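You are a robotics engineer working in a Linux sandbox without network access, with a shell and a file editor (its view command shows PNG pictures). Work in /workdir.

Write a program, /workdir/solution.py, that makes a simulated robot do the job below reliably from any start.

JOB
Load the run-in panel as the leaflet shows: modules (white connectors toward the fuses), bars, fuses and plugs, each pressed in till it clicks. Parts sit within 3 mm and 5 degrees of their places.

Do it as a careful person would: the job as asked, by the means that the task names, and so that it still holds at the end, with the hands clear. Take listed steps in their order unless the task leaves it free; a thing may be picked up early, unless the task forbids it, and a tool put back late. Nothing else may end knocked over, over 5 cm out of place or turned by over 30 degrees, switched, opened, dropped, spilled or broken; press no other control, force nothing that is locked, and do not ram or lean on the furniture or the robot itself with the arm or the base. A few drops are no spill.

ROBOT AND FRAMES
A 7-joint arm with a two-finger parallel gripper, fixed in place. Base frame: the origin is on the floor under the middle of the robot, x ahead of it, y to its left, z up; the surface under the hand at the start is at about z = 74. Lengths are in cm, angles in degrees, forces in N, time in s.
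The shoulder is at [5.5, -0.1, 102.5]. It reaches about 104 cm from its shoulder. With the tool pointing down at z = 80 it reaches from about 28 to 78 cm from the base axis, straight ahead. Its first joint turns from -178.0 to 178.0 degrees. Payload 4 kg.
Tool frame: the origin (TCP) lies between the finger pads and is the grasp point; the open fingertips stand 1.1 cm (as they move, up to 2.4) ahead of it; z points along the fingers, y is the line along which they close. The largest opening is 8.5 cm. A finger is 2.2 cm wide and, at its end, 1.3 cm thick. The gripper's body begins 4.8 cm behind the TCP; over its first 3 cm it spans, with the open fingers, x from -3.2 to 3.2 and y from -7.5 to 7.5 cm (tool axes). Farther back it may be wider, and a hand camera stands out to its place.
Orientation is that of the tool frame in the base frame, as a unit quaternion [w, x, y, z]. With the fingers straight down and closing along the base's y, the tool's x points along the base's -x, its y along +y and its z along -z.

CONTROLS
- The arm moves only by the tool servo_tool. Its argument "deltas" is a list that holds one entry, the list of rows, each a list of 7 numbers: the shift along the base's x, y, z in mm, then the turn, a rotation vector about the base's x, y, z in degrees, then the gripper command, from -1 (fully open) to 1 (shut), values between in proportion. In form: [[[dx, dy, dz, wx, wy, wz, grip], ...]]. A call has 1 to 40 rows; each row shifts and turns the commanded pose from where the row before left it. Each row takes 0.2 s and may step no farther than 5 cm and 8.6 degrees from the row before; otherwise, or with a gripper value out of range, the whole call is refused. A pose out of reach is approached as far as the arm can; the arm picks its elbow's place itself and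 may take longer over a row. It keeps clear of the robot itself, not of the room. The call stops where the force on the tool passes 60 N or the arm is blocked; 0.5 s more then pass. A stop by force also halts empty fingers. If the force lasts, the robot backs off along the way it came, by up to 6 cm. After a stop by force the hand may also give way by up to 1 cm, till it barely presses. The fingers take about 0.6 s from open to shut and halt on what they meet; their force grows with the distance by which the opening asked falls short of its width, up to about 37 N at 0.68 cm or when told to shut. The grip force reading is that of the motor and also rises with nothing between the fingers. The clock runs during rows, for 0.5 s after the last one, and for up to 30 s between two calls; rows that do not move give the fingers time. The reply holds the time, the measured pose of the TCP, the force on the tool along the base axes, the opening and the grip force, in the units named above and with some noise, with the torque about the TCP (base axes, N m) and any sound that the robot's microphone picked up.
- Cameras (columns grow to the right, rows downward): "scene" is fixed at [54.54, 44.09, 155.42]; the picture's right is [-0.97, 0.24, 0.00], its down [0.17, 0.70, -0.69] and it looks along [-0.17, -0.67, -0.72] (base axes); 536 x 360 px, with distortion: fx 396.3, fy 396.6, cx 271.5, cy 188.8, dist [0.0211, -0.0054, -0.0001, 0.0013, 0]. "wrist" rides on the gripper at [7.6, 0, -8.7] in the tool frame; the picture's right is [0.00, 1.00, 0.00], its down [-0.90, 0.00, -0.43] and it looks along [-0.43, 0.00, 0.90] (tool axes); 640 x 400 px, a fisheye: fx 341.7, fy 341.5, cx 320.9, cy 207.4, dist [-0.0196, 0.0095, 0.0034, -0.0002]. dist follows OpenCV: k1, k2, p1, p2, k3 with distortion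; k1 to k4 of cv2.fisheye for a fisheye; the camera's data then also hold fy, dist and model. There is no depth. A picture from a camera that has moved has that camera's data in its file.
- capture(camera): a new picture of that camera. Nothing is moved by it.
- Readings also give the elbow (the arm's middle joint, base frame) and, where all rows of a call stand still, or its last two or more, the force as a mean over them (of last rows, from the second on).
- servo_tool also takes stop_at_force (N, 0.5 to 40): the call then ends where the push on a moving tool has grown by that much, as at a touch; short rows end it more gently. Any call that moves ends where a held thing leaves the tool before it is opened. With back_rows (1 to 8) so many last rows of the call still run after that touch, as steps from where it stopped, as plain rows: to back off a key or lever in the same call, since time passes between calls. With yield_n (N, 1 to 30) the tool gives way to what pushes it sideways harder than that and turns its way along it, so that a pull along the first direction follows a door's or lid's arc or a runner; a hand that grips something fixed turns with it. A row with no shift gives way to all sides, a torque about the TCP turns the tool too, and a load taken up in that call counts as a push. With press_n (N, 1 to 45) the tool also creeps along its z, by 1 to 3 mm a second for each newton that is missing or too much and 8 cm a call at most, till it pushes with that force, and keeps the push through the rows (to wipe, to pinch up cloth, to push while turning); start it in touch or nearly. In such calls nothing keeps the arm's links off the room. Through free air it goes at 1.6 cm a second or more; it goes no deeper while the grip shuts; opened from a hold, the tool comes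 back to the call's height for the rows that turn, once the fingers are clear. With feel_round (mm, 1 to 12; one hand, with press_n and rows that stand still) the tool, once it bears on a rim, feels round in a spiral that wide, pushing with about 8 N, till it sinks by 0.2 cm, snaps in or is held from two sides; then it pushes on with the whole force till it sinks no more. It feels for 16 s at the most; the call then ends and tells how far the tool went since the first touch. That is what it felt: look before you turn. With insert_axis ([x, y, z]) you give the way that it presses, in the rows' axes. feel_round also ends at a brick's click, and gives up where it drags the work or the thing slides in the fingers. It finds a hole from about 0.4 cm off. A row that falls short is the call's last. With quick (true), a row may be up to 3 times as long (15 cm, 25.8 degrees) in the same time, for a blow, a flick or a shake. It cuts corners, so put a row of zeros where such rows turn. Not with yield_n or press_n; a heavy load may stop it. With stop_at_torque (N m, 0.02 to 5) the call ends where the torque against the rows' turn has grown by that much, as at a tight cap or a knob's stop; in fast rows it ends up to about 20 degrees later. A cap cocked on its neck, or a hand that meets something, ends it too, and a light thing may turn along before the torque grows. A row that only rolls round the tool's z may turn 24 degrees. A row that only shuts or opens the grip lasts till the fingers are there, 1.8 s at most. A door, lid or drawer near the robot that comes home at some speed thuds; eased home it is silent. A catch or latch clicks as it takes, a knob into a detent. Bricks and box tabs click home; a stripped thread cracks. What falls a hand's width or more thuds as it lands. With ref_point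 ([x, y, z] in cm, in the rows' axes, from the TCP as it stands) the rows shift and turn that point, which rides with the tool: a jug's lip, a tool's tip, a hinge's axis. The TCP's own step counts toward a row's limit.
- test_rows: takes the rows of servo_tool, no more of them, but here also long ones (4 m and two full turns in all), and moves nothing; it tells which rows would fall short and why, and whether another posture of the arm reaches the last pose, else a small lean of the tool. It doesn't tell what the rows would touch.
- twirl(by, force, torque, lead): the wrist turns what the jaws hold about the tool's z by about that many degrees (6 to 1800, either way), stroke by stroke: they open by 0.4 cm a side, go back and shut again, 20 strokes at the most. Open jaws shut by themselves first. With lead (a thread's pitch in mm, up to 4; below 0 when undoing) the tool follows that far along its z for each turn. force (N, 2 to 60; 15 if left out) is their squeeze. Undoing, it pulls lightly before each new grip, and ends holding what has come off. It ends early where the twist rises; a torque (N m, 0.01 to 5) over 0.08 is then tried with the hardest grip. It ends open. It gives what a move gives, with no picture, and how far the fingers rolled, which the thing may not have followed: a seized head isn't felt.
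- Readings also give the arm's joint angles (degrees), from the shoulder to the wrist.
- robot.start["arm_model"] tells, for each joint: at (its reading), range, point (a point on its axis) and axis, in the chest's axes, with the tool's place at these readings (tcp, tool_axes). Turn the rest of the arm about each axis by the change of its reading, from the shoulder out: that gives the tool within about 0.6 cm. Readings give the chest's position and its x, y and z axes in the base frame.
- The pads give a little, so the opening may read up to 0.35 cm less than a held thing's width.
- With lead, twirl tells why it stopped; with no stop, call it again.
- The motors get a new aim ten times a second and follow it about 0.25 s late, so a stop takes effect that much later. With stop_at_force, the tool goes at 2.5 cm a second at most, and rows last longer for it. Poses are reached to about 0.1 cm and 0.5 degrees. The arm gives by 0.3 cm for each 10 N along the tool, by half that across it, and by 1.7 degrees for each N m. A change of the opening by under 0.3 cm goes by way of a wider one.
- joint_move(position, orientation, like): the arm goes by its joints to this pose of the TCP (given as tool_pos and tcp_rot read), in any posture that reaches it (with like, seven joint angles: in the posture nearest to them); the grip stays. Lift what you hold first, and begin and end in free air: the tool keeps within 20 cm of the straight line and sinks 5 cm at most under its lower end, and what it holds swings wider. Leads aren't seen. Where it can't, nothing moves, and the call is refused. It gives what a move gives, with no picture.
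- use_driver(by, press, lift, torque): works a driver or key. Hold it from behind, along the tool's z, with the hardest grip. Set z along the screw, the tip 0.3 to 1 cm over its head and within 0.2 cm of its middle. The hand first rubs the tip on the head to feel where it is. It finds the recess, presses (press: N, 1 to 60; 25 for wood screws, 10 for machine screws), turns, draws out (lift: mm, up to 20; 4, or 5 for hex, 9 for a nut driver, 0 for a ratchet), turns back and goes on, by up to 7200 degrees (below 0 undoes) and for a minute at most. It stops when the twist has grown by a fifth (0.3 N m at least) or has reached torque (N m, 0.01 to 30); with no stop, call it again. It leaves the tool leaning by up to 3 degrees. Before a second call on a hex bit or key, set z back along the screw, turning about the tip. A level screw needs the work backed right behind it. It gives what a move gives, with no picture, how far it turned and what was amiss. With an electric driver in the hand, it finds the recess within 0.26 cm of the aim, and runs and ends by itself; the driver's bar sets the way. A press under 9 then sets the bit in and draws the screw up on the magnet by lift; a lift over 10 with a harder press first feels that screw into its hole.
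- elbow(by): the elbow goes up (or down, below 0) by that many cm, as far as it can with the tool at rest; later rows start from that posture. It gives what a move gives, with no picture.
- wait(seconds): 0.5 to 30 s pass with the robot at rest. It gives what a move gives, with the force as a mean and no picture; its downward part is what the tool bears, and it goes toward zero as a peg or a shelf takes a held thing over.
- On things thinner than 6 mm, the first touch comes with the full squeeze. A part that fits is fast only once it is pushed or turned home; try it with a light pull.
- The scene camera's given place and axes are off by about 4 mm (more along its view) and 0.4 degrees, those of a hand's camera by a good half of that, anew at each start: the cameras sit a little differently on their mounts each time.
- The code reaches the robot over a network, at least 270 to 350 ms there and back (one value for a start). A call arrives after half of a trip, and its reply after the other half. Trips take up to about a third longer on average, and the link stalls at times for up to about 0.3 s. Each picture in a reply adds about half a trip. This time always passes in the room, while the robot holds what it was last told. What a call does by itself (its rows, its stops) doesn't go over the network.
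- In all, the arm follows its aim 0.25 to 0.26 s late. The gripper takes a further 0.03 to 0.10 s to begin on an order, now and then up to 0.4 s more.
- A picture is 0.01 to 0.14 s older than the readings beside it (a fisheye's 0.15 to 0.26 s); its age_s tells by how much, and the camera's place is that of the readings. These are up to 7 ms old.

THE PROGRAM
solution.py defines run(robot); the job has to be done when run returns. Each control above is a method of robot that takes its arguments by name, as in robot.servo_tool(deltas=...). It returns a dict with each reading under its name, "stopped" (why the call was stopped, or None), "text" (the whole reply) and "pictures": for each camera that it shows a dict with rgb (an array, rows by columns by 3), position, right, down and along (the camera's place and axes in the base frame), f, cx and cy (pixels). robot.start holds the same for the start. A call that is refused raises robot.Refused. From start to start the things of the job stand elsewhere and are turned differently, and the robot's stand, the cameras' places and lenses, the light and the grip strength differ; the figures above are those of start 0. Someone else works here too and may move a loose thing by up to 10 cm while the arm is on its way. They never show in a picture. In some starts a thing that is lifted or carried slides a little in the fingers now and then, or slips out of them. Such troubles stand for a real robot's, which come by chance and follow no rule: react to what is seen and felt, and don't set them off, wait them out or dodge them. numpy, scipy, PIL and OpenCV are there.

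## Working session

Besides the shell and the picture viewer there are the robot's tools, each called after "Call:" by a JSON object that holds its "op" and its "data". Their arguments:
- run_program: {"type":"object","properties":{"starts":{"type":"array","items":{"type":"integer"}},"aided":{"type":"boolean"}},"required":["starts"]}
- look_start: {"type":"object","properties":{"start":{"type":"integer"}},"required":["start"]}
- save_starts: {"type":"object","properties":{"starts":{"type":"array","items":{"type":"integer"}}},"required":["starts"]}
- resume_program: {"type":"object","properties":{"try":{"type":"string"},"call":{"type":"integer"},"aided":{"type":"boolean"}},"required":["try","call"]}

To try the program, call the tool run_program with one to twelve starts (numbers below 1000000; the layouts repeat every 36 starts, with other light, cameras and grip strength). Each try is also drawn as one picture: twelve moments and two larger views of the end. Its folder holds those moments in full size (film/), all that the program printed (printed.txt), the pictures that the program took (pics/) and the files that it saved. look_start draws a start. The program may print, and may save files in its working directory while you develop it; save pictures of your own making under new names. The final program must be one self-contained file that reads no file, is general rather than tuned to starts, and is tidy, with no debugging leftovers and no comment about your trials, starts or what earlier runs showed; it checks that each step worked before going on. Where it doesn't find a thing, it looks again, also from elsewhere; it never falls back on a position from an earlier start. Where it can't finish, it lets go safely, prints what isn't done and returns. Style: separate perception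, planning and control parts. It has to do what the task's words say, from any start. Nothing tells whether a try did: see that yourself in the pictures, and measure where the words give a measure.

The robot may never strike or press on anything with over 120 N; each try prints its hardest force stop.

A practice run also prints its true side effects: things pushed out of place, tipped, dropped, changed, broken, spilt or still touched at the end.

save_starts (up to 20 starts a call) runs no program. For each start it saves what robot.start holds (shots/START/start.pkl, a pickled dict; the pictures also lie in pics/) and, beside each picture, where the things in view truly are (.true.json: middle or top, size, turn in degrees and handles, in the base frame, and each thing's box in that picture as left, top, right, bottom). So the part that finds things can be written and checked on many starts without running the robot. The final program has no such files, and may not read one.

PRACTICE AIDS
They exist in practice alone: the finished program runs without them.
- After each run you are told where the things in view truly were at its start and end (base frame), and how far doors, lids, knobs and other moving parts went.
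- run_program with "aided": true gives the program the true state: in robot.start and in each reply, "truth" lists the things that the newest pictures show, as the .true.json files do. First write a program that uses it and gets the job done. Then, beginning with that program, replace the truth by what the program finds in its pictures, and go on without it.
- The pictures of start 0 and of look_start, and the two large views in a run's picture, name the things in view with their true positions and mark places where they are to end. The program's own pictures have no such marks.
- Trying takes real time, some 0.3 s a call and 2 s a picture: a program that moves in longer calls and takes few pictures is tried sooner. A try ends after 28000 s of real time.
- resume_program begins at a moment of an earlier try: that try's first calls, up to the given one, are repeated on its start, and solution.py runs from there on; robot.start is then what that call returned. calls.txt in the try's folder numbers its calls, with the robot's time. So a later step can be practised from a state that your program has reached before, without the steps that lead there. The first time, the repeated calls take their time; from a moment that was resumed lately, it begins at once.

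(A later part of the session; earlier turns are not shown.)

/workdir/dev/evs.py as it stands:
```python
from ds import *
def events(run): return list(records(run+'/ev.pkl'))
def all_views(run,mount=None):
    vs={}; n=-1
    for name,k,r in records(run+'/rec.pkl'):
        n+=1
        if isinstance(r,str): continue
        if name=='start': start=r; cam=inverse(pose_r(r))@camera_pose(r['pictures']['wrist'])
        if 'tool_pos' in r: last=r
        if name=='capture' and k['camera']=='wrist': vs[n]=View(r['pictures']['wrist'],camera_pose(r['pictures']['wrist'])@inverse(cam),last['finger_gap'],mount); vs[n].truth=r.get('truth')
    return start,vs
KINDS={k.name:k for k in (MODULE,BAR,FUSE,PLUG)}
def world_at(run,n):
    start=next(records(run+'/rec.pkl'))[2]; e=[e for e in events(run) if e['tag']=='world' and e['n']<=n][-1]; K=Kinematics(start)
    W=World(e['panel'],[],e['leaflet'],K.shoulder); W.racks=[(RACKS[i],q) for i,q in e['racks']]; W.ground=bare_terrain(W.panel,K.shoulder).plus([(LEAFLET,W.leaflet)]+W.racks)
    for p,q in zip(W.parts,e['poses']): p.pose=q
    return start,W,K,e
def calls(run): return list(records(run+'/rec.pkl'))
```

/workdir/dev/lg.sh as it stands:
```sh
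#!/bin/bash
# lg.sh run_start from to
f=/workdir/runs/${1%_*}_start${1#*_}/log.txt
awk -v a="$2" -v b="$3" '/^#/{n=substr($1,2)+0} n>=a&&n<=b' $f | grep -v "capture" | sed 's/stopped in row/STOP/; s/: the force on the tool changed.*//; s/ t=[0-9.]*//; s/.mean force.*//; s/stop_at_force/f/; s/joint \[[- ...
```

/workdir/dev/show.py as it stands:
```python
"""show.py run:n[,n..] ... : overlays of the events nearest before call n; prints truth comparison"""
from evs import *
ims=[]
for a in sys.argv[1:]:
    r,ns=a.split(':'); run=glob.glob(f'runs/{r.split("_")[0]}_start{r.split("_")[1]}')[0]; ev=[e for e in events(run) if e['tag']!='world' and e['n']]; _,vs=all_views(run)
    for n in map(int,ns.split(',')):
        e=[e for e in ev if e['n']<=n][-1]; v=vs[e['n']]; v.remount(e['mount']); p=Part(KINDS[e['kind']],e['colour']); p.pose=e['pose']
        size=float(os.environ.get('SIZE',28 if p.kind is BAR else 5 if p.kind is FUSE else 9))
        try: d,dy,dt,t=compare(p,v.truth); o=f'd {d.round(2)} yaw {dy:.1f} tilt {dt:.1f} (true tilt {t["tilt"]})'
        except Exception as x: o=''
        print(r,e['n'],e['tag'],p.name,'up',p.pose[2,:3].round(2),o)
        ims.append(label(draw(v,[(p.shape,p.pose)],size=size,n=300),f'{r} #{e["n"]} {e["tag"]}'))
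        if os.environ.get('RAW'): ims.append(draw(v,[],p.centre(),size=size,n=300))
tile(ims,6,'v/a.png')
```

View /workdir/v/a.png

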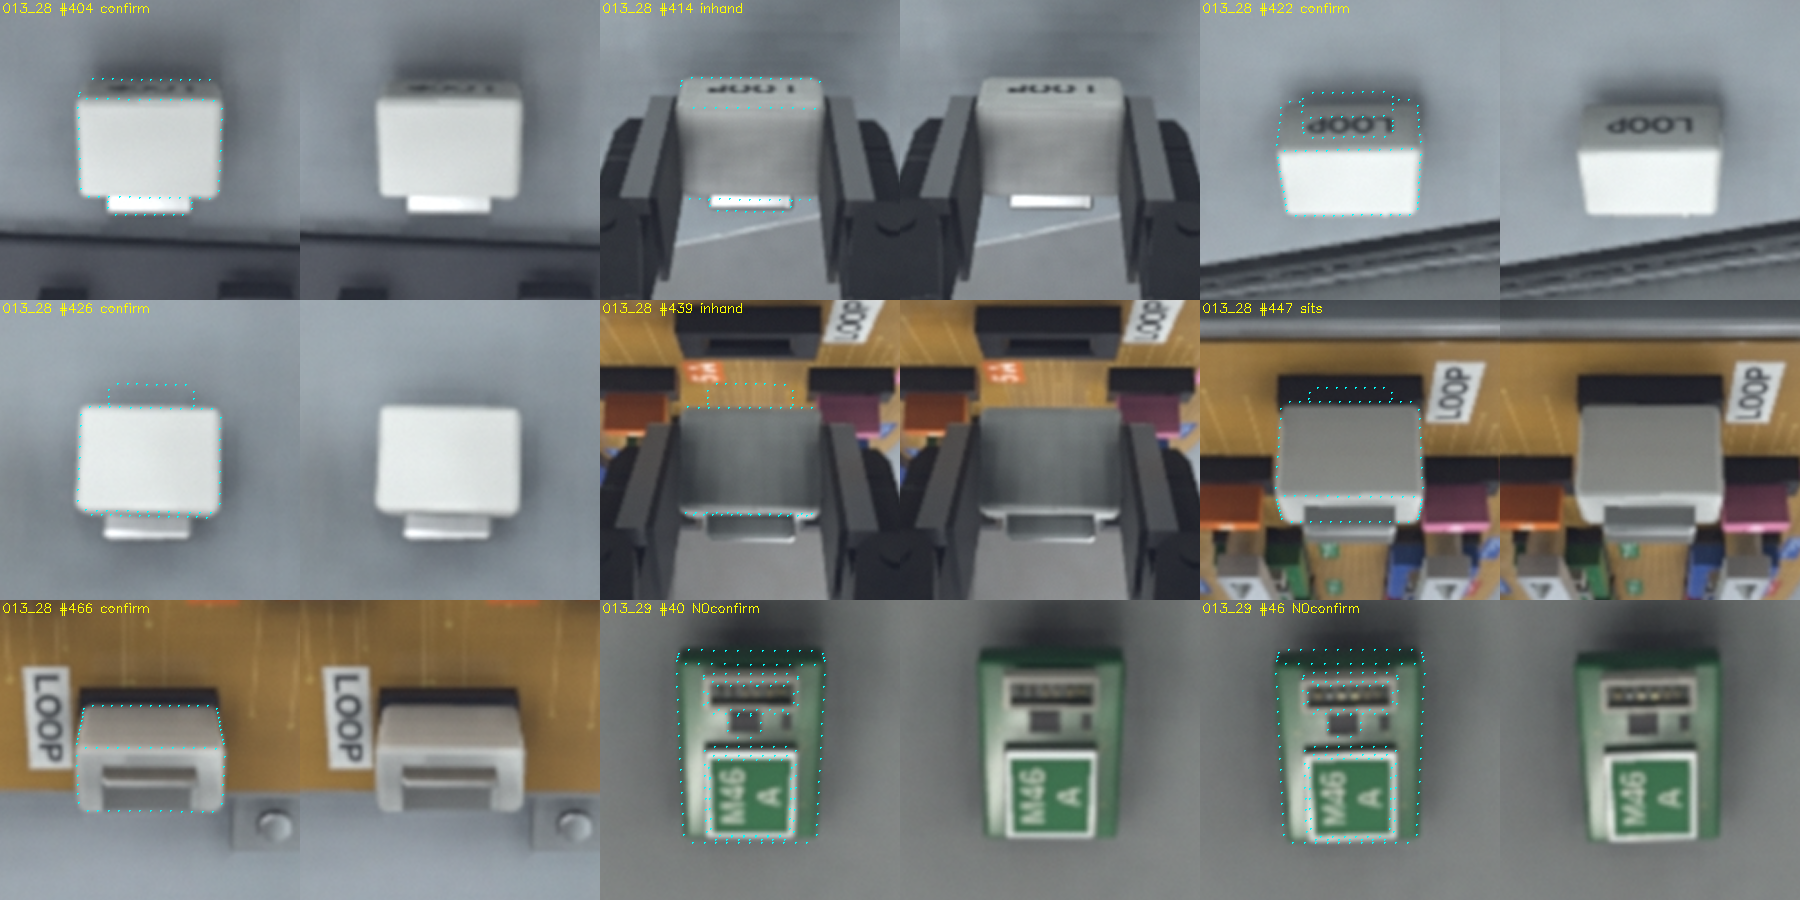

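```bash
cd /workdir && grep -n "60 N\|passed 60\|blocked" runs/013_start30/log.txt | cut -c1-260; n=$(awk '/^#/{n=substr($1,2)+0} /PLAN yellow plug/{print n; exit}' runs/013_start30/log.txt); dev/lg.sh 013_30 $n 601 170 | grep -v "servo \[0.0, 0.0, 0.0\]  p" | head -90
```

```text
574:#464 servo [31.8, -31.8, 0.0] {'press_n': 4, 'insert_axis': [0, 0, -1]} t=1056.0 p=[45.99, -39.8, 77.79] F=[0.3, 0.7, -0.1] gap=0.01  ['stops so far: 1, the hardest at 60 N', 'stopped in row 7: the force on the tool passed its limit at 60 N (the readings a
575:#465 servo [0.0, 0.0, 50.0]  t=1058.0 p=[45.91, -39.88, 82.72] F=[0.0, -0.1, -1.1] gap=0.01  ['stops so far: 1, the hardest at 60 N']
576:#466 servo [0.0, 0.0, 0.0]  t=1059.6 p=[45.93, -39.89, 82.73] F=[0.9, -0.3, -0.5] gap=8.53  ['mean force: [0.06, -0.15, -0.07]', 'stops so far: 1, the hardest at 60 N']
577:#467 joint [-1, 0, -1, 0, 1, 0, 0]  t=1062.2 p=[47.19, -36.93, 88.48] F=[-0.1, 0.8, 0.9] gap=8.53 [-40, 31, -1, 102, 10, 27, 46] ['stops so far: 1, the hardest at 60 N']
579:#469 joint [0, 1, 0, -1, 1, 0, 0]  t=1066.7 p=[39.3, -43.98, 89.07] F=[-0.5, -0.4, 0.4] gap=8.53 [-91, 44, -22, 98, -48, 45, 98] ['stops so far: 1, the hardest at 60 N']
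580:#470 joint [0, 1, -1, 0, 1, 0, 0]  t=1068.0 p=[39.31, -43.91, 86.53] F=[-0.2, -0.9, -0.7] gap=8.53 [-91, 47, -22, 98, -50, 43, 102] ['stops so far: 1, the hardest at 60 N']
584:#472 joint [0, 0, 1, 0, 0, 0, 1]  t=1075.2 p=[39.32, -43.9, 89.0] F=[0.4, 0.0, 0.2] gap=8.53 [-90, 44, -21, 98, -49, 46, 98] ['stops so far: 1, the hardest at 60 N']
585:#473 joint [0, 0, 1, 0, -1, 0, 1]  t=1078.8 p=[42.79, -40.0, 84.88] F=[0.0, 0.0, 0.7] gap=8.53 [-67, 43, -9, 88, -25, 51, 47] ['stops so far: 1, the hardest at 60 N']
586:#474 joint [1, 0, 2, 0, -2, 0, 1]  t=1082.5 p=[46.34, -41.08, 86.61] F=[1.1, 0.2, -0.6] gap=8.53 [-44, 42, 2, 78, -1, 55, -6] ['stops so far: 1, the hardest at 60 N']
587:#475 joint [0, 0, 1, 0, -1, 0, 0]  t=1084.0 p=[46.36, -41.07, 81.58] F=[0.0, 0.4, -0.5] gap=8.53 [-45, 46, 1, 81, 0, 49, -7] ['stops so far: 1, the hardest at 60 N']
591:#477 servo [0.0, 0.0, 0.0]  t=1091.8 p=[46.35, -41.06, 81.61] F=[0.4, -0.7, -0.2] gap=2.46  ['mean force: [-0.15, 0.22, -0.29]', 'stops so far: 1, the hardest at 60 N']
592:#478 servo [-0.0, -1.1, -22.3] {'stop_at_force': 6} t=1093.8 p=[46.31, -41.13, 79.37] F=[0.3, -0.6, 0.7] gap=2.46  ['stops so far: 1, the hardest at 60 N']
593:#479 servo [0.2, 0.2, -23.5] {'stop_at_force': 5} t=1095.7 p=[46.31, -41.11, 76.97] F=[-0.1, -1.1, -0.1] gap=2.46  ['stops so far: 1, the hardest at 60 N']
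594:#480 servo [0.1, 0.0, -7.0] {'stop_at_force': 2.5} t=1098.4 p=[46.35, -41.15, 76.42] F=[0.3, 0.6, 0.3] gap=2.46  ['stops so far: 1, the hardest at 60 N', 'stopped in row 9: the force on the tool changed by as much as was asked; the commanded pos']
595:#481 servo [0.0, 0.0, 0.0]  t=1099.6 p=[46.37, -41.16, 76.44] F=[0.7, 0.2, 0.3] gap=1.92  ['mean force: [-0.25, 0.02, 0.48]', 'stops so far: 1, the hardest at 60 N']
596:#482 servo [0.0, 0.0, 0.0]  t=1100.9 p=[46.35, -41.16, 76.44] F=[-0.4, -0.4, -0.2] gap=1.92  ['mean force: [0.07, -0.16, 0.33]', 'stops so far: 1, the hardest at 60 N']
597:#483 servo [-0.4, -0.4, 50.2]  t=1102.9 p=[46.24, -41.16, 81.52] F=[-0.4, 0.4, 0.6] gap=1.92  ['stops so far: 1, the hardest at 60 N']
598:#484 joint [1, 0, 2, 0, -2, 0, 1]  t=1106.3 p=[48.0, -43.56, 81.75] F=[0.6, -0.3, 0.6] gap=1.92 [-45, 52, 2, 69, -2, 59, -54] ['stops so far: 1, the hardest at 60 N']
599:#485 joint [1, 0, 3, 1, -2, -1, 1]  t=1109.8 p=[49.54, -45.54, 82.0] F=[0.6, 0.0, -0.2] gap=1.92 [-45, 55, 2, 61, -2, 64, -102] ['stops so far: 1, the hardest at 60 N']
600:#486 servo [0.0, 0.0, -38.0] {'stop_at_force': 6} t=1112.4 p=[49.5, -45.52, 78.22] F=[-0.1, 0.3, 0.5] gap=1.92  ['stops so far: 1, the hardest at 60 N']
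603:#488 servo [-1.1, -0.7, -8.3] {'stop_at_force': 6} t=1114.3 p=[49.46, -45.6, 77.43] F=[1.1, 0.6, -0.3] gap=1.92  ['stops so far: 1, the hardest at 60 N']
604:#489 servo [0.0, 0.0, -13.0] {'stop_at_force': 2.5} t=1118.0 p=[49.4, -45.69, 76.46] F=[-0.4, -0.8, 0.8] gap=1.92  ['stops so far: 1, the hardest at 60 N', 'stopped in row 14: the force on the tool changed by as much as was asked; the commanded po']
605:#490 servo [0.0, 0.0, 0.0]  t=1119.3 p=[49.4, -45.69, 76.45] F=[0.2, 0.1, -0.7] gap=3.25  ['mean force: [-0.02, 0.36, 0.41]', 'stops so far: 1, the hardest at 60 N']
606:#491 servo [0.0, 0.0, 15.0]  t=1120.9 p=[49.41, -45.68, 77.98] F=[1.1, 0.5, 0.1] gap=3.25  ['stops so far: 1, the hardest at 60 N']
607:#492 servo [0.0, 0.0, 35.0]  t=1122.1 p=[49.44, -45.76, 81.4] F=[0.3, 1.5, -0.4] gap=3.25  ['stops so far: 1, the hardest at 60 N']
608:#493 servo [0.0, 0.0, 0.0]  t=1123.6 p=[49.43, -45.72, 81.46] F=[-0.1, 0.3, -0.1] gap=8.51  ['mean force: [-0.25, 0.02, 0.14]', 'stops so far: 1, the hardest at 60 N']
610:#494 joint [0, 0, 1, 0, -1, 0, 1]  t=1127.8 p=[48.57, -44.45, 80.32] F=[0.4, -0.1, -0.9] gap=8.51 [-54, 57, -1, 62, -14, 65, -45] ['stops so far: 1, the hardest at 60 N']
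611:#495 joint [0, 0, 0, 0, 0, 0, 0]  t=1131.5 p=[48.57, -43.81, 80.86] F=[0.7, -0.2, -0.2] gap=8.51 [-62, 58, -8, 63, -22, 66, 9] ['stops so far: 1, the hardest at 60 N']
612:#496 joint [0, 1, -1, -1, 1, 0, 0]  t=1135.2 p=[48.79, -44.3, 82.91] F=[-0.3, -0.7, 0.0] gap=8.51 [-70, 60, -13, 64, -30, 68, 63] ['stops so far: 1, the hardest at 60 N']
613:#497 joint [0, 1, -1, -1, 1, 0, 0]  t=1139.0 p=[48.58, -46.18, 86.43] F=[0.7, 0.1, 0.4] gap=8.51 [-78, 62, -18, 64, -39, 69, 117] ['stops so far: 1, the hardest at 60 N']
614:#498 joint [-1, 1, -1, -1, 2, 0, -1]  t=1140.3 p=[48.58, -46.13, 81.43] F=[-0.1, 0.0, 0.6] gap=8.51 [-78, 66, -18, 65, -39, 66, 121] ['stops so far: 1, the hardest at 60 N']
618:#500 servo [0.0, 0.0, 0.0]  t=1143.0 p=[48.58, -46.13, 81.4] F=[-0.5, -0.1, 1.0] gap=3.16  ['mean force: [0.08, -0.11, 0.04]', 'stops so far: 1, the hardest at 60 N']
619:#501 servo [0.6, -1.1, -21.3] {'stop_at_force': 6} t=1144.8 p=[48.66, -46.18, 79.34] F=[-0.6, -0.4, 0.2] gap=3.16  ['stops so far: 1, the hardest at 60 N']
620:#502 servo [-0.0, 0.0, -23.5] {'stop_at_force': 5} t=1146.7 p=[48.64, -46.2, 76.89] F=[0.3, 0.2, -0.4] gap=3.16  ['stops so far: 1, the hardest at 60 N']
621:#503 servo [-0.0, 0.0, -7.0] {'stop_at_force': 2.5} t=1149.3 p=[48.65, -46.2, 76.29] F=[-0.2, 0.6, 1.9] gap=3.16  ['stops so far: 1, the hardest at 60 N']
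622:#504 servo [0.0, 0.0, 0.0]  t=1151.2 p=[48.62, -46.24, 76.34] F=[-1.3, 1.3, 3.4] gap=1.86  ['mean force: [-1.27, 0.3, 3.23]', 'stops so far: 1, the hardest at 60 N']
623:#505 servo [0.0, 0.0, 0.0]  t=1152.5 p=[48.63, -46.25, 76.33] F=[-1.2, 1.0, 2.4] gap=1.86  ['mean force: [-1.56, 0.36, 2.8]', 'stops so far: 1, the hardest at 60 N']
624:#506 servo [-0.4, -0.3, 50.4]  t=1154.5 p=[48.61, -46.26, 81.26] F=[0.0, 0.3, -1.0] gap=1.86  ['stops so far: 1, the hardest at 60 N']
625:#507 joint [0, 0, 0, 0, 0, 0, 0]  t=1158.5 p=[44.36, -45.26, 82.86] F=[-0.3, 1.1, 0.1] gap=1.86 [-77, 62, -13, 66, -36, 71, 64] ['stops so far: 1, the hardest at 60 N']
626:#508 joint [0, 0, 0, 0, 0, 0, 0]  t=1162.3 p=[40.0, -44.27, 85.34] F=[-0.6, 0.0, -0.3] gap=1.86 [-75, 56, -6, 69, -34, 76, 8] ['stops so far: 1, the hardest at 60 N']
627:#509 joint [1, 0, 2, 0, -1, 1, 1]  t=1166.2 p=[35.52, -43.1, 88.39] F=[0.3, -1.0, -0.3] gap=1.86 [-73, 50, 2, 72, -34, 81, -48] ['stops so far: 1, the hardest at 60 N']
628:#510 joint [1, 0, 2, 0, -1, 1, 1]  t=1167.5 p=[35.52, -43.12, 83.33] F=[0.1, -0.7, 0.1] gap=1.86 [-73, 54, 2, 74, -35, 76, -44] ['stops so far: 1, the hardest at 60 N']
629:#511 servo [0.0, -0.0, -31.5] {'stop_at_force': 6} t=1169.7 p=[35.53, -43.13, 80.21] F=[0.7, -0.5, -0.9] gap=1.86  ['stops so far: 1, the hardest at 60 N']
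632:#513 servo [-0.0, 0.5, -7.8] {'stop_at_force': 6} t=1171.5 p=[35.51, -43.11, 79.47] F=[-1.4, -0.7, 1.0] gap=1.86  ['stops so far: 1, the hardest at 60 N']
633:#514 servo [0.0, 0.0, -13.7] {'stop_at_force': 6} t=1174.3 p=[35.54, -43.18, 78.88] F=[0.2, 0.4, 1.1] gap=1.86  ['stops so far: 1, the hardest at 60 N', 'stopped in row 10: the force on the tool changed by as much as was asked; the commanded po']
634:#515 servo [0.0, 0.0, 0.0] {'press_n': 15, 'feel_round': 4, 'insert_axis': [0, 0, -1]} t=1177.7 p=[35.46, -43.22, 78.39] F=[0.0, 0.1, 0.6] gap=1.86  ['mean force: [-0.64, -0.07, 7.79]', 'the tool went since the first touch: [-0.06, -0.05, -0.47]', 'heard: 
636:#516 servo [0.0, 0.0, 0.0]  t=1179.0 p=[35.46, -43.21, 78.39] F=[-0.3, 0.0, 0.2] gap=2.4  ['mean force: [-0.32, 0.02, 0.15]', 'stops so far: 1, the hardest at 60 N']
637:#517 servo [0.0, 0.0, 15.0]  t=1180.6 p=[35.49, -43.27, 79.91] F=[-0.4, 1.2, -0.1] gap=2.4  ['stops so far: 1, the hardest at 60 N']
638:#518 servo [0.0, 0.0, 35.0]  t=1181.9 p=[35.45, -43.2, 83.39] F=[0.0, -0.1, 0.4] gap=2.4  ['stops so far: 1, the hardest at 60 N']
639:#519 servo [0.0, 0.0, 0.0]  t=1183.3 p=[35.46, -43.2, 83.35] F=[-0.2, 0.5, -1.2] gap=8.5  ['mean force: [-0.15, 0.01, 0.02]', 'stops so far: 1, the hardest at 60 N']
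643:#521 joint [0, 0, 0, 0, 0, 0, 0]  t=1188.8 p=[28.29, -68.33, 84.77] F=[0.3, -1.3, -0.8] gap=8.5 [-73, 62, 0, 40, -2, 71, 16] ['stops so far: 1, the hardest at 60 N']
644:#522 joint [0, 0, 0, 0, 0, 0, 0]  t=1190.0 p=[28.29, -68.33, 82.37] F=[0.3, -0.7, 0.0] gap=8.5 [-73, 64, 0, 42, -3, 68, 16] ['stops so far: 1, the hardest at 60 N']
648:#524 servo [0.0, 0.0, 0.0]  t=1193.2 p=[28.28, -68.31, 82.34] F=[-0.7, -0.2, -1.3] gap=4.48  ['mean force: [0.03, -0.31, 0.02]', 'stops so far: 1, the hardest at 60 N']
649:#525 servo [0.0, -0.4, -20.0] {'stop_at_force': 6} t=1195.0 p=[28.31, -68.42, 80.28] F=[0.0, -0.3, 0.1] gap=4.48  ['stops so far: 1, the hardest at 60 N']
650:#526 servo [0.0, 0.0, -25.0] {'stop_at_force': 5} t=1196.8 p=[28.27, -68.39, 77.74] F=[1.3, 0.2, 1.2] gap=4.48  ['stops so far: 1, the hardest at 60 N']
651:#527 servo [0.0, 0.0, -5.0] {'stop_at_force': 2.5} t=1199.0 p=[28.26, -68.38, 77.32] F=[0.3, -0.4, 0.8] gap=4.48  ['stops so far: 1, the hardest at 60 N']
652:#528 servo [0.0, 0.0, 0.0]  t=1200.2 p=[28.26, -68.38, 77.32] F=[0.4, 0.3, -0.2] gap=3.23  ['mean force: [-0.03, -0.12, -0.05]', 'stops so far: 1, the hardest at 60 N']
653:#529 servo [0.0, 0.0, 0.0]  t=1201.3 p=[28.26, -68.38, 77.33] F=[-0.1, -0.8, 0.3] gap=3.23  ['mean force: [0.07, 0.13, 0.26]', 'stops so far: 1, the hardest at 60 N']
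654:#530 servo [-0.5, -0.1, 50.0]  t=1203.9 p=[28.35, -68.4, 82.28] F=[-0.2, -0.6, -0.6] gap=3.23  ['stops so far: 1, the hardest at 60 N']
655:#531 joint [0, 0, -1, 0, 1, 0, 0]  t=1208.3 p=[29.28, -54.85, 83.23] F=[-0.4, 0.6, 0.4] gap=3.23 [-70, 48, 0, 73, -6, 57, 66] ['stops so far: 1, the hardest at 60 N']
656:#532 joint [-1, 0, -1, 0, 1, 0, -1]  t=1211.9 p=[26.68, -37.52, 83.83] F=[-0.6, -0.6, 0.3] gap=3.23 [-67, 33, -1, 104, -9, 46, 117] ['stops so far: 1, the hardest at 60 N']
657:#533 servo [0.0, -0.0, -32.0] {'stop_at_force': 6} t=1214.1 p=[26.67, -37.53, 80.56] F=[0.6, -0.5, 0.3] gap=3.23  ['stops so far: 1, the hardest at 60 N']
660:#535 servo [-0.5, -0.5, -8.1] {'stop_at_force': 6} t=1216.0 p=[26.64, -37.53, 79.66] F=[0.6, -0.2, -0.6] gap=3.23  ['stops so far: 1, the hardest at 60 N']
661:#536 servo [0.0, 0.0, -12.3] {'stop_at_force': 6} t=1218.6 p=[26.71, -37.63, 79.3] F=[-0.1, -0.5, -0.7] gap=3.23  ['stops so far: 1, the hardest at 60 N', 'stopped in row 9: the force on the tool changed by as much as was asked; the commanded pos']
662:#537 servo [0.0, 0.0, 0.0] {'press_n': 15, 'feel_round': 4, 'insert_axis': [0, 0, -1]} t=1228.0 p=[26.6, -37.4, 78.88] F=[0.4, -1.8, -0.1] gap=3.23  ['mean force: [0.02, -0.39, 7.76]', 'the tool went since the first touch: [-0.12, 0.23, -0.38]', 'heard: sn
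664:#538 servo [0.0, 0.0, 0.0]  t=1229.2 p=[26.6, -37.39, 78.87] F=[-1.0, -0.1, -0.8] gap=3.73  ['mean force: [0.32, -0.01, -0.02]', 'stops so far: 1, the hardest at 60 N']
665:#539 servo [0.0, 0.0, 15.0]  t=1230.9 p=[26.58, -37.4, 80.41] F=[0.4, -0.2, -0.2] gap=3.73  ['stops so far: 1, the hardest at 60 N']
666:#540 servo [0.0, 0.0, 35.0]  t=1232.2 p=[26.57, -37.38, 83.98] F=[-0.1, -0.5, -0.5] gap=3.73  ['stops so far: 1, the hardest at 60 N']
667:#541 servo [0.0, 0.0, 0.0]  t=1233.6 p=[26.57, -37.38, 83.95] F=[1.5, -0.1, -0.2] gap=8.52  ['mean force: [0.2, 0.08, -0.05]', 'stops so far: 1, the hardest at 60 N']
671:#543 joint [-1, 0, -1, -1, 1, 1, -1]  t=1238.3 p=[33.35, -60.69, 82.24] F=[-1.3, -0.2, -0.3] gap=8.52 [-66, 61, -1, 47, 1, 72, 153] ['stops so far: 1, the hardest at 60 N']
675:#545 servo [0.0, 0.0, 0.0]  t=1241.5 p=[33.32, -60.71, 82.35] F=[0.0, -0.6, 0.2] gap=4.43  ['mean force: [-0.09, 0.29, 0.04]', 'stops so far: 1, the hardest at 60 N']
676:#546 servo [0.2, -0.0, -20.0] {'stop_at_force': 6} t=1243.3 p=[33.35, -60.7, 80.32] F=[0.4, -0.6, -0.1] gap=4.43  ['stops so far: 1, the hardest at 60 N']
677:#547 servo [0.0, -0.0, -25.0] {'stop_at_force': 5} t=1245.1 p=[33.35, -60.68, 77.78] F=[-0.4, 0.5, -0.2] gap=4.43  ['stops so far: 1, the hardest at 60 N']
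678:#548 servo [0.0, -0.0, -5.0] {'stop_at_force': 2.5} t=1247.3 p=[33.38, -60.69, 77.33] F=[-0.1, 0.3, 0.1] gap=4.43  ['stops so far: 1, the hardest at 60 N']
679:#549 servo [0.0, 0.0, 0.0]  t=1248.6 p=[33.39, -60.68, 77.32] F=[-0.4, 0.7, -0.4] gap=3.26  ['mean force: [-0.17, 0.06, 0.19]', 'stops so far: 1, the hardest at 60 N']
680:#550 servo [0.0, 0.0, 0.0]  t=1249.8 p=[33.39, -60.68, 77.32] F=[-0.8, -0.5, -0.4] gap=3.26  ['mean force: [-0.06, 0.1, 0.31]', 'stops so far: 1, the hardest at 60 N']
681:#551 servo [0.5, -0.1, 50.1]  t=1251.8 p=[33.34, -60.67, 82.49] F=[-1.2, -0.1, -1.0] gap=3.26  ['stops so far: 1, the hardest at 60 N']
682:#552 joint [0, 0, 0, 0, 0, 0, 0]  t=1255.8 p=[33.79, -56.82, 82.94] F=[0.4, 0.0, -0.1] gap=3.19 [-65, 55, -1, 59, 1, 66, 96] ['stops so far: 1, the hardest at 60 N']
683:#553 joint [0, 0, 1, 0, -1, 0, 1]  t=1259.7 p=[33.84, -52.4, 83.36] F=[0.4, -0.1, -0.7] gap=3.19 [-62, 49, 0, 70, 0, 60, 39] ['stops so far: 1, the hardest at 60 N']
684:#554 joint [0, 0, 0, 0, 0, 1, 0]  t=1263.6 p=[33.27, -47.58, 83.57] F=[-0.3, 0.3, -0.1] gap=3.19 [-61, 44, 0, 81, 0, 55, -19] ['stops so far: 1, the hardest at 60 N']
685:#555 joint [1, 0, 2, 0, -2, 0, 2]  t=1267.4 p=[31.98, -42.41, 83.73] F=[0.4, 0.4, 0.4] gap=3.19 [-58, 38, 2, 93, -2, 49, -75] ['stops so far: 1, the hardest at 60 N']
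686:#556 servo [0.0, -0.0, -32.0] {'stop_at_force': 6} t=1269.7 p=[31.98, -42.35, 80.54] F=[-0.1, -1.0, -0.6] gap=3.19  ['stops so far: 1, the hardest at 60 N']
689:#558 servo [-13.3, -13.2, -3.6] {'stop_at_force': 6} t=1272.7 p=[30.7, -43.77, 80.3] F=[-0.2, 0.1, 0.5] gap=3.19  ['stops so far: 1, the hardest at 60 N']
690:#559 servo [0.0, 0.0, -14.2] {'stop_at_force': 6} t=1276.6 p=[30.67, -43.77, 79.3] F=[0.6, -0.2, 1.4] gap=3.19  ['stops so far: 1, the hardest at 60 N', 'stopped in row 15: the force on the tool changed by as much as was asked; the commanded po']
691:#560 servo [0.0, 0.0, -10.0] {'stop_at_force': 18} t=1280.0 p=[30.62, -43.8, 79.28] F=[-1.3, 0.2, 1.4] gap=3.19  ['stops so far: 1, the hardest at 60 N', 'stopped in row 11: the force on the tool changed by as much as was asked; the commanded po']
693:#561 servo [0.0, 0.0, 0.0]  t=1281.5 p=[30.62, -43.73, 79.26] F=[-0.7, -0.2, -0.2] gap=3.73  ['mean force: [-0.19, -0.07, 0.32]', 'stops so far: 1, the hardest at 60 N']
694:#562 servo [0.0, 0.0, 15.0]  t=1283.1 p=[30.63, -43.74, 80.77] F=[-0.3, -0.4, 0.6] gap=3.73  ['stops so far: 1, the hardest at 60 N']
695:#563 servo [0.0, 0.0, 35.0]  t=1284.3 p=[30.69, -43.8, 84.34] F=[-0.1, -0.7, 0.0] gap=3.73  ['stops so far: 1, the hardest at 60 N']
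696:#564 servo [0.0, 0.0, 0.0]  t=1285.7 p=[30.62, -43.79, 84.26] F=[0.1, -0.1, -0.1] gap=8.51  ['mean force: [-0.09, -0.05, 0.12]', 'stops so far: 1, the hardest at 60 N']
699:#566 joint [-1, 0, 0, 0, 0, 0, 0]  t=1288.7 p=[31.96, -42.4, 85.94] F=[0.2, -0.9, 0.6] gap=8.51 [-59, 36, 0, 92, 0, 52, -47] ['stops so far: 1, the hardest at 60 N']
700:#567 servo [0.0, 0.0, 0.0]  t=1290.3 p=[32.01, -42.41, 85.94] F=[-0.4, 0.1, -0.1] gap=0.0  ['mean force: [-0.23, -0.06, -0.03]', 'stops so far: 1, the hardest at 60 N']
701:#568 servo [-0.0, 0.0, -39.0] {'stop_at_force': 6} t=1292.8 p=[32.02, -42.39, 82.01] F=[-0.4, 0.1, -0.1] gap=0.0  ['stops so far: 1, the hardest at 60 N']
702:#569 servo [-0.0, 0.0, -21.0] {'stop_at_force': 20} t=1296.8 p=[31.97, -42.46, 81.31] F=[-0.8, 0.1, 1.7] gap=0.0  ['stops so far: 1, the hardest at 60 N', 'stopped in row 16: the force on the tool changed by as much as was asked; the commanded po']
703:#570 servo [0.0, -0.0, 46.4]  t=1298.0 p=[32.08, -42.41, 85.97] F=[0.1, 0.6, -1.4] gap=0.0  ['stops so far: 1, the hardest at 60 N']
704:#571 servo [0.0, 0.0, 0.0]  t=1299.6 p=[32.01, -42.47, 85.93] F=[0.1, -0.1, -0.4] gap=8.48  ['mean force: [-0.04, 0.1, -0.05]', 'stops so far: 1, the hardest at 60 N']
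706:#572 servo [0.0, 0.0, 0.0]  t=1300.7 p=[32.01, -42.47, 85.93] F=[-0.5, 0.1, 1.0] gap=8.48  ['mean force: [0.01, 0.02, -0.11]', 'stops so far: 1, the hardest at 60 N']
707:#573 servo [-0.2, -0.7, 39.8]  t=1302.3 p=[32.07, -42.43, 89.95] F=[0.1, 0.3, -0.8] gap=8.48  ['stops so far: 1, the hardest at 60 N']
708:#574 servo [0.0, 0.0, 0.0]  t=1303.3 p=[32.07, -42.46, 89.89] F=[0.9, 0.7, 0.7] gap=8.48  ['mean force: [-0.03, -0.25, -0.09]', 'stops so far: 1, the hardest at 60 N']
709:#575 joint [0, 0, 0, 0, 0, 0, 0]  t=1306.4 p=[34.57, -37.92, 88.32] F=[-0.5, 0.2, 0.0] gap=8.48 [-42, 24, 0, 116, 40, 26, -18] ['stops so far: 1, the hardest at 60 N']
711:#577 joint [0, 0, 1, 0, -1, 0, 1]  t=1310.5 p=[28.72, -43.13, 88.89] F=[-1.1, 0.8, -0.6] gap=8.48 [-62, 28, 1, 101, -3, 42, -67] ['stops so far: 1, the hardest at 60 N']
715:#579 joint [1, 0, 2, 0, -1, 0, 1]  t=1315.1 p=[31.26, -43.16, 83.94] F=[-0.6, 0.8, 0.6] gap=8.48 [-66, 42, 2, 88, -16, 57, -58] ['stops so far: 1, the hardest at 60 N']
719:#581 servo [0.0, 0.0, 0.0]  t=1318.3 p=[31.23, -43.17, 83.96] F=[-1.4, 0.7, 0.3] gap=4.47  ['mean force: [0.12, 0.09, 0.0]', 'stops so far: 1, the hardest at 60 N']
720:#582 servo [1.2, 1.2, -19.6] {'stop_at_force': 6} t=1320.0 p=[31.33, -43.12, 82.01] F=[-0.5, -0.6, 0.1] gap=4.47  ['stops so far: 1, the hardest at 60 N']
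721:#583 servo [0.0, -0.0, -25.0] {'stop_at_force': 5} t=1321.8 p=[31.42, -43.13, 79.44] F=[-0.1, -0.4, 0.6] gap=4.47  ['stops so far: 1, the hardest at 60 N']
722:#584 servo [0.0, -0.0, -5.0] {'stop_at_force': 2.5} t=1324.0 p=[31.42, -43.11, 79.02] F=[-0.1, 0.2, -0.3] gap=4.47  ['stops so far: 1, the hardest at 60 N']
723:#585 servo [0.0, 0.0, 0.0]  t=1325.3 p=[31.39, -43.09, 79.02] F=[-0.3, -0.6, -0.8] gap=3.24  ['mean force: [-0.09, -0.13, 0.13]', 'stops so far: 1, the hardest at 60 N']
724:#586 servo [0.0, 0.0, 0.0]  t=1326.5 p=[31.38, -43.09, 79.02] F=[0.1, -0.4, 1.0] gap=3.24  ['mean force: [-0.05, -0.29, 0.12]', 'stops so far: 1, the hardest at 60 N']
725:#587 servo [-0.0, 0.1, 50.2]  t=1328.5 p=[31.43, -43.12, 84.06] F=[0.2, 0.1, 0.3] gap=3.24  ['stops so far: 1, the hardest at 60 N']
726:#588 joint [0, 0, 0, 0, 0, 0, 0]  t=1332.5 p=[31.35, -42.95, 83.91] F=[0.7, 0.2, -0.4] gap=3.24 [-66, 41, 1, 88, -14, 56, 0] ['stops so far: 1, the hardest at 60 N']
727:#589 joint [0, 0, 0, 0, 0, 0, 0]  t=1336.4 p=[31.59, -42.79, 83.87] F=[0.3, -0.6, 0.0] gap=3.24 [-65, 40, 0, 89, -11, 54, 57] ['stops so far: 1, the hardest at 60 N']
728:#590 joint [-1, 0, -2, 0, 2, 0, -1]  t=1340.2 p=[31.85, -42.63, 83.78] F=[0.0, 0.1, -0.2] gap=3.24 [-64, 40, -2, 90, -7, 52, 113] ['stops so far: 1, the hardest at 60 N']
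729:#591 servo [0.0, -0.0, -32.0] {'stop_at_force': 6} t=1342.4 p=[31.84, -42.61, 80.53] F=[-0.5, -0.6, -0.1] gap=3.24  ['stops so far: 1, the hardest at 60 N']
732:#593 servo [-0.4, -0.4, -8.1] {'stop_at_force': 6} t=1344.4 p=[31.8, -42.68, 79.79] F=[-0.2, 0.5, -0.2] gap=3.24  ['stops so far: 1, the hardest at 60 N']
733:#594 servo [0.0, 0.0, -13.4] {'stop_at_force': 6} t=1347.2 p=[31.77, -42.69, 79.23] F=[0.7, -0.4, -1.3] gap=3.24  ['stops so far: 1, the hardest at 60 N', 'stopped in row 10: the force on the tool changed by as much as was asked; the commanded po']
734:#595 servo [0.0, 0.0, 0.0] {'press_n': 15, 'feel_round': 4, 'insert_axis': [0, 0, -1]} t=1359.1 p=[31.79, -42.67, 78.8] F=[0.8, 0.6, 0.3] gap=3.24  ['mean force: [-1.16, -0.22, 7.89]', 'the tool went since the first touch: [0.0, 0.04, -0.37]', 'heard: snap
736:#596 servo [0.0, 0.0, 0.0]  t=1360.3 p=[31.79, -42.66, 78.8] F=[-0.3, -0.7, 0.7] gap=3.73  ['mean force: [0.22, -0.03, -0.06]', 'stops so far: 1, the hardest at 60 N']
737:#597 servo [0.0, 0.0, 15.0]  t=1361.9 p=[31.83, -42.73, 80.33] F=[0.1, -0.1, 0.1] gap=3.73  ['stops so far: 1, the hardest at 60 N']
738:#598 servo [0.0, 0.0, 35.0]  t=1363.2 p=[31.79, -42.74, 83.79] F=[-0.6, 0.1, -0.1] gap=3.73  ['stops so far: 1, the hardest at 60 N']
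739:#599 servo [0.0, 0.0, 0.0]  t=1364.6 p=[31.8, -42.73, 83.74] F=[-0.1, 0.0, 0.3] gap=8.51  ['mean force: [-0.07, 0.04, -0.17]', 'stops so far: 1, the hardest at 60 N']
742:#601 servo [0.0, 0.0, 80.0]  t=1366.8 p=[31.77, -42.65, 91.75] F=[0.2, -0.5, 0.0] gap=8.51  ['stops so far: 1, the hardest at 60 N']
  SITS white plug True [ 0.05 -0.09 -0.01] [ 0.1 -0.  -0.6] share 0.78
  PLAN yellow plug at [30.1 17.4  0.1] -> seat [18.1  3.6  0.7] cost 0.6 w 3.1 spare 0.65 lean [0, 0] 0.5s
#543 joint  p=[33.35, -60.69, 82.24] F=[-1.3, -0.2, -0.3] gap=8.52 [-66, 61, -1, 47, 1, 72, 153] ['stops so far: 1, the hardest at 60 N']
  CONFIRM yellow plug True [-0.   -0.02 -0.  ] [-0.   0.   0.2] share 0.58 up [-0. -0.  1.] 0.6s
  PLAN yellow plug at [30.1 17.5  0.1] -> seat [18.1  3.6  0.7] cost 0.6 w 3.1 spare 0.65 lean [0, 0] 0.5s
#546 servo [0.2, -0.0, -20.0] {'f': 6} p=[33.35, -60.7, 80.32] F=[0.4, -0.6, -0.1] gap=4.43  ['stops so far: 1, the hardest at 60 N']
#547 servo [0.0, -0.0, -25.0] {'f': 5} p=[33.35, -60.68, 77.78] F=[-0.4, 0.5, -0.2] gap=4.43  ['stops so far: 1, the hardest at 60 N']
#548 servo [0.0, -0.0, -5.0] {'f': 2.5} p=[33.38, -60.69, 77.33] F=[-0.1, 0.3, 0.1] gap=4.43  ['stops so far: 1, the hardest at 60 N']
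#551 servo [0.5, -0.1, 50.1]  p=[33.34, -60.67, 82.49] F=[-1.2, -0.1, -1.0] gap=3.26  ['stops so far: 1, the hardest at 60 N']
#552 joint  p=[33.79, -56.82, 82.94] F=[0.4, 0.0, -0.1] gap=3.19 [-65, 55, -1, 59, 1, 66, 96] ['stops so far: 1, the hardest at 60 N']
#553 joint  p=[33.84, -52.4, 83.36] F=[0.4, -0.1, -0.7] gap=3.19 [-62, 49, 0, 70, 0, 60, 39] ['stops so far: 1, the hardest at 60 N']
#554 joint  p=[33.27, -47.58, 83.57] F=[-0.3, 0.3, -0.1] gap=3.19 [-61, 44, 0, 81, 0, 55, -19] ['stops so far: 1, the hardest at 60 N']
#555 joint  p=[31.98, -42.41, 83.73] F=[0.4, 0.4, 0.4] gap=3.19 [-58, 38, 2, 93, -2, 49, -75] ['stops so far: 1, the hardest at 60 N']
#556 servo [0.0, -0.0, -32.0] {'f': 6} p=[31.98, -42.35, 80.54] F=[-0.1, -1.0, -0.6] gap=3.19  ['stops so far: 1, the hardest at 60 N']
  INHAND yellow plug share 0.36 d [-0.25 -0.02  1.11] rot [ 0.2 35.1 -0.1]
#558 servo [-13.3, -13.2, -3.6] {'f': 6} p=[30.7, -43.77, 80.3] F=[-0.2, 0.1, 0.5] gap=3.19  ['stops so far: 1, the hardest at 60 N']
#559 servo [0.0, 0.0, -14.2] {'f': 6} p=[30.67, -43.77, 79.3] F=[0.6, -0.2, 1.4] gap=3.19  ['stops so far: 1, the hardest at 60 N', 'STOP 15
#560 servo [0.0, 0.0, -10.0] {'f': 18} p=[30.62, -43.8, 79.28] F=[-1.3, 0.2, 1.4] gap=3.19  ['stops so far: 1, the hardest at 60 N', 'STOP 11
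  INSERTED yellow plug [0.1  0.01 0.06] [0.2 0.3 0.4] False 16
#562 servo [0.0, 0.0, 15.0]  p=[30.63, -43.74, 80.77] F=[-0.3, -0.4, 0.6] gap=3.73  ['stops so far: 1, the hardest at 60 N']
#563 servo [0.0, 0.0, 35.0]  p=[30.69, -43.8, 84.34] F=[-0.1, -0.7, 0.0] gap=3.73  ['stops so far: 1, the hardest at 60 N']
  SITS yellow plug True [-0.07  0.05  0.  ] [-0.3 -0.1 -1.5] share 0.31
#566 joint  p=[31.96, -42.4, 85.94] F=[0.2, -0.9, 0.6] gap=8.51 [-59, 36, 0, 92, 0, 52, -47] ['stops so far: 1, the hardest at 60 N']
#568 servo [-0.0, 0.0, -39.0] {'f': 6} p=[32.02, -42.39, 82.01] F=[-0.4, 0.1, -0.1] gap=0.0  ['stops so far: 1, the hardest at 60 N']
#569 servo [-0.0, 0.0, -21.0] {'f': 20} p=[31.97, -42.46, 81.31] F=[-0.8, 0.1, 1.7] gap=0.0  ['stops so far: 1, the hardest at 60 N', 'STOP 16
#570 servo [0.0, -0.0, 46.4]  p=[32.08, -42.41, 85.97] F=[0.1, 0.6, -1.4] gap=0.0  ['stops so far: 1, the hardest at 60 N']
  PRINT yellow plug: it didn't click; trying again
#573 servo [-0.2, -0.7, 39.8]  p=[32.07, -42.43, 89.95] F=[0.1, 0.3, -0.8] gap=8.48  ['stops so far: 1, the hardest at 60 N']
#575 joint  p=[34.57, -37.92, 88.32] F=[-0.5, 0.2, 0.0] gap=8.48 [-42, 24, 0, 116, 40, 26, -18] ['stops so far: 1, the hardest at 60 N']
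#577 joint  p=[28.72, -43.13, 88.89] F=[-1.1, 0.8, -0.6] gap=8.48 [-62, 28, 1, 101, -3, 42, -67] ['stops so far: 1, the hardest at 60 N']
  SEARCH 2s [('yellow plug', [18.7, 3.6, 1.8])]
  PLAN yellow plug at [18.7  3.6  1.8] -> seat [18.1  3.6  0.7] cost 0.6 w 3.1 spare 0.65 lean [13, 8] 0.5s
#579 joint  p=[31.26, -43.16, 83.94] F=[-0.6, 0.8, 0.6] gap=8.48 [-66, 42, 2, 88, -16, 57, -58] ['stops so far: 1, the hardest at 60 N']
  CONFIRM yellow plug True [-0.04 -0.01 -0.  ] [-0.3  1.2  0.6] share 0.56 up [-0.38  0.    0.93] 0.9s
  PLAN yellow plug at [18.6  3.6  1.8] -> seat [18.1  3.6  0.7] cost 0.6 w 3.1 spare 0.65 lean [15, 8] 0.5s
#582 servo [1.2, 1.2, -19.6] {'f': 6} p=[31.33, -43.12, 82.01] F=[-0.5, -0.6, 0.1] gap=4.47  ['stops so far: 1, the hardest at 60 N']
#583 servo [0.0, -0.0, -25.0] {'f': 5} p=[31.42, -43.13, 79.44] F=[-0.1, -0.4, 0.6] gap=4.47  ['stops so far: 1, the hardest at 60 N']
#584 servo [0.0, -0.0, -5.0] {'f': 2.5} p=[31.42, -43.11, 79.02] F=[-0.1, 0.2, -0.3] gap=4.47  ['stops so far: 1, the hardest at 60 N']
#587 servo [-0.0, 0.1, 50.2]  p=[31.43, -43.12, 84.06] F=[0.2, 0.1, 0.3] gap=3.24  ['stops so far: 1, the hardest at 60 N']
#588 joint  p=[31.35, -42.95, 83.91] F=[0.7, 0.2, -0.4] gap=3.24 [-66, 41, 1, 88, -14, 56, 0] ['stops so far: 1, the hardest at 60 N']
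#589 joint  p=[31.59, -42.79, 83.87] F=[0.3, -0.6, 0.0] gap=3.24 [-65, 40, 0, 89, -11, 54, 57] ['stops so far: 1, the hardest at 60 N']
#590 joint  p=[31.85, -42.63, 83.78] F=[0.0, 0.1, -0.2] gap=3.24 [-64, 40, -2, 90, -7, 52, 113] ['stops so far: 1, the hardest at 60 N']
#591 servo [0.0, -0.0, -32.0] {'f': 6} p=[31.84, -42.61, 80.53] F=[-0.5, -0.6, -0.1] gap=3.24  ['stops so far: 1, the hardest at 60 N']
  INHAND yellow plug share 0.63 d [-0.04 -0.    0.  ] rot [-0.  -2.9  0. ]
#593 servo [-0.4, -0.4, -8.1] {'f': 6} p=[31.8, -42.68, 79.79] F=[-0.2, 0.5, -0.2] gap=3.24  ['stops so far: 1, the hardest at 60 N']
#594 servo [0.0, 0.0, -13.4] {'f': 6} p=[31.77, -42.69, 79.23] F=[0.7, -0.4, -1.3] gap=3.24  ['stops so far: 1, the hardest at 60 N', 'STOP 10
#595 servo [0.0, 0.0, 0.0] {'press_n': 15, 'feel_round': 4, 'insert_axis': [0, 0, -1]} p=[31.79, -42.67, 78.8] F=[0.8, 0.6, 0.3] gap=3.24  [
  INSERTED yellow plug [-0.   -0.03 -0.  ] [-0.1  0.1  0.3] True 17
#597 servo [0.0, 0.0, 15.0]  p=[31.83, -42.73, 80.33] F=[0.1, -0.1, 0.1] gap=3.73  ['stops so far: 1, the hardest at 60 N']
#598 servo [0.0, 0.0, 35.0]  p=[31.79, -42.74, 83.79] F=[-0.6, 0.1, -0.1] gap=3.73  ['stops so far: 1, the hardest at 60 N']
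  SITS yellow plug True [-0.03 -0.06  0.  ] [ 0.  -0.5 -0.2] share 0.70
#601 servo [0.0, 0.0, 80.0]  p=[31.77, -42.65, 91.75] F=[0.2, -0.5, 0.0] gap=8.51  ['stops so far: 1, the hardest at 60 N']
  PRINT The panel is loaded.
END cpu 186s mem 277MB real 1572s
```

```bash
cd /workdir && sed -i "s/| sed 's\/stopped in row/| sed 's\/.stops so far[^N]*N., *\/\/; s\/ ..stops so far[^N]*N..\/\/; s\/stopped in row/" dev/lg.sh && dev/lg.sh 013_30 455 476 150 | grep -v joint; RAW=1 SIZE=8 OMP_NUM_THREADS=1 python3 dev/show.py 013_30:459,468,476,557,565,580 013_33:200; grep -n -B6 "held as it" runs/013_start33/log.txt | cut -c1-150 | grep "INHAND\|capture\|STOP"
```

```text
  CONFIRM purple fuse True [ 0.02 -0.05 -0.01] [-1.8 -0.5 -0.1] share 0.53 up [-0.73  0.   -0.69] 0.6s
  PLAN none purple fuse 0.5s
#461 servo [0.0, 0.0, 0.0]  p=[45.47, -39.44, 83.01] F=[-0.1, 0.2, -0.4] gap=0.01  [
#462 servo [0.0, 0.0, -42.0] {'f': 6} p=[45.45, -39.41, 78.69] F=[0.3, -0.4, 0.0] gap=0.01  
#463 servo [0.0, 0.0, -14.0] {'f': 2} p=[45.45, -39.41, 77.78] F=[-0.9, 0.7, 0.6] gap=0.01  ['STOP 14
#464 servo [31.8, -31.8, 0.0] {'press_n': 4, 'insert_axis': [0, 0, -1]} p=[45.99, -39.8, 77.79] F=[0.3, 0.7, -0.1] gap=0.01  ['STOP 7: the force on th
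#465 servo [0.0, 0.0, 50.0]  p=[45.91, -39.88, 82.72] F=[0.0, -0.1, -1.1] gap=0.01 
#466 servo [0.0, 0.0, 0.0]  p=[45.93, -39.89, 82.73] F=[0.9, -0.3, -0.5] gap=8.53  [
  SEARCH 1s [('purple fuse', [6.9, 11.9, -1.2])]
  PLAN purple fuse at [ 6.9 11.9 -1.2] -> ASIDE [ 6.7 18.6 -0.6] cost 8.3 w 1.9 spare 0.65 lean [4, 8] 4.7s
  CONFIRM purple fuse True [-0.01 -0.01 -0.05] [-0.9  4.1  0.7] share 0.62 up [ 1.   -0.01  0.01] 0.9s
  PLAN purple fuse at [ 6.9 11.9 -1.2] -> ASIDE [ 6.7 18.6 -0.6] cost 8.0 w 1.9 spare 0.28 lean [1, 0] 4.9s
013_30 458 confirm purple fuse up [-0.73  0.   -0.69] d [-0.05 -0.03  0.08] yaw 0.7 tilt 2.3 (true tilt 131)
013_30 458 confirm purple fuse up [-0.73  0.   -0.69] d [-0.05 -0.03  0.08] yaw 0.7 tilt 2.3 (true tilt 131)
013_30 476 confirm purple fuse up [ 1.   -0.01  0.01] d [-0.02 -0.06 -0.04] yaw -0.2 tilt -0.7 (true tilt 90)
013_30 557 inhand yellow plug up [0.57 0.   0.82] d [ 0.17  0.19 -0.55] yaw -0.0 tilt 33.0 (true tilt 2)
013_30 565 sits yellow plug up [-0.  0.  1.] d [ 0.32  0.4  -0.41] yaw 1.0 tilt -20.0 (true tilt 20)
013_30 580 confirm yellow plug up [-0.38  0.    0.93] d [-0.03 -0.    0.02] yaw 0.8 tilt -0.9 (true tilt 23)
013_33 185 confirm blue module up [ 0.14 -0.    0.99] d [0.07 0.07 0.04] yaw -0.3 tilt 0.3 (true tilt 8)
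92-#81 capture wrist real=380
93-  INHAND green module share 0.42 d [-0.03 -0.    0.  ] rot [-0.  1.  0.]
```

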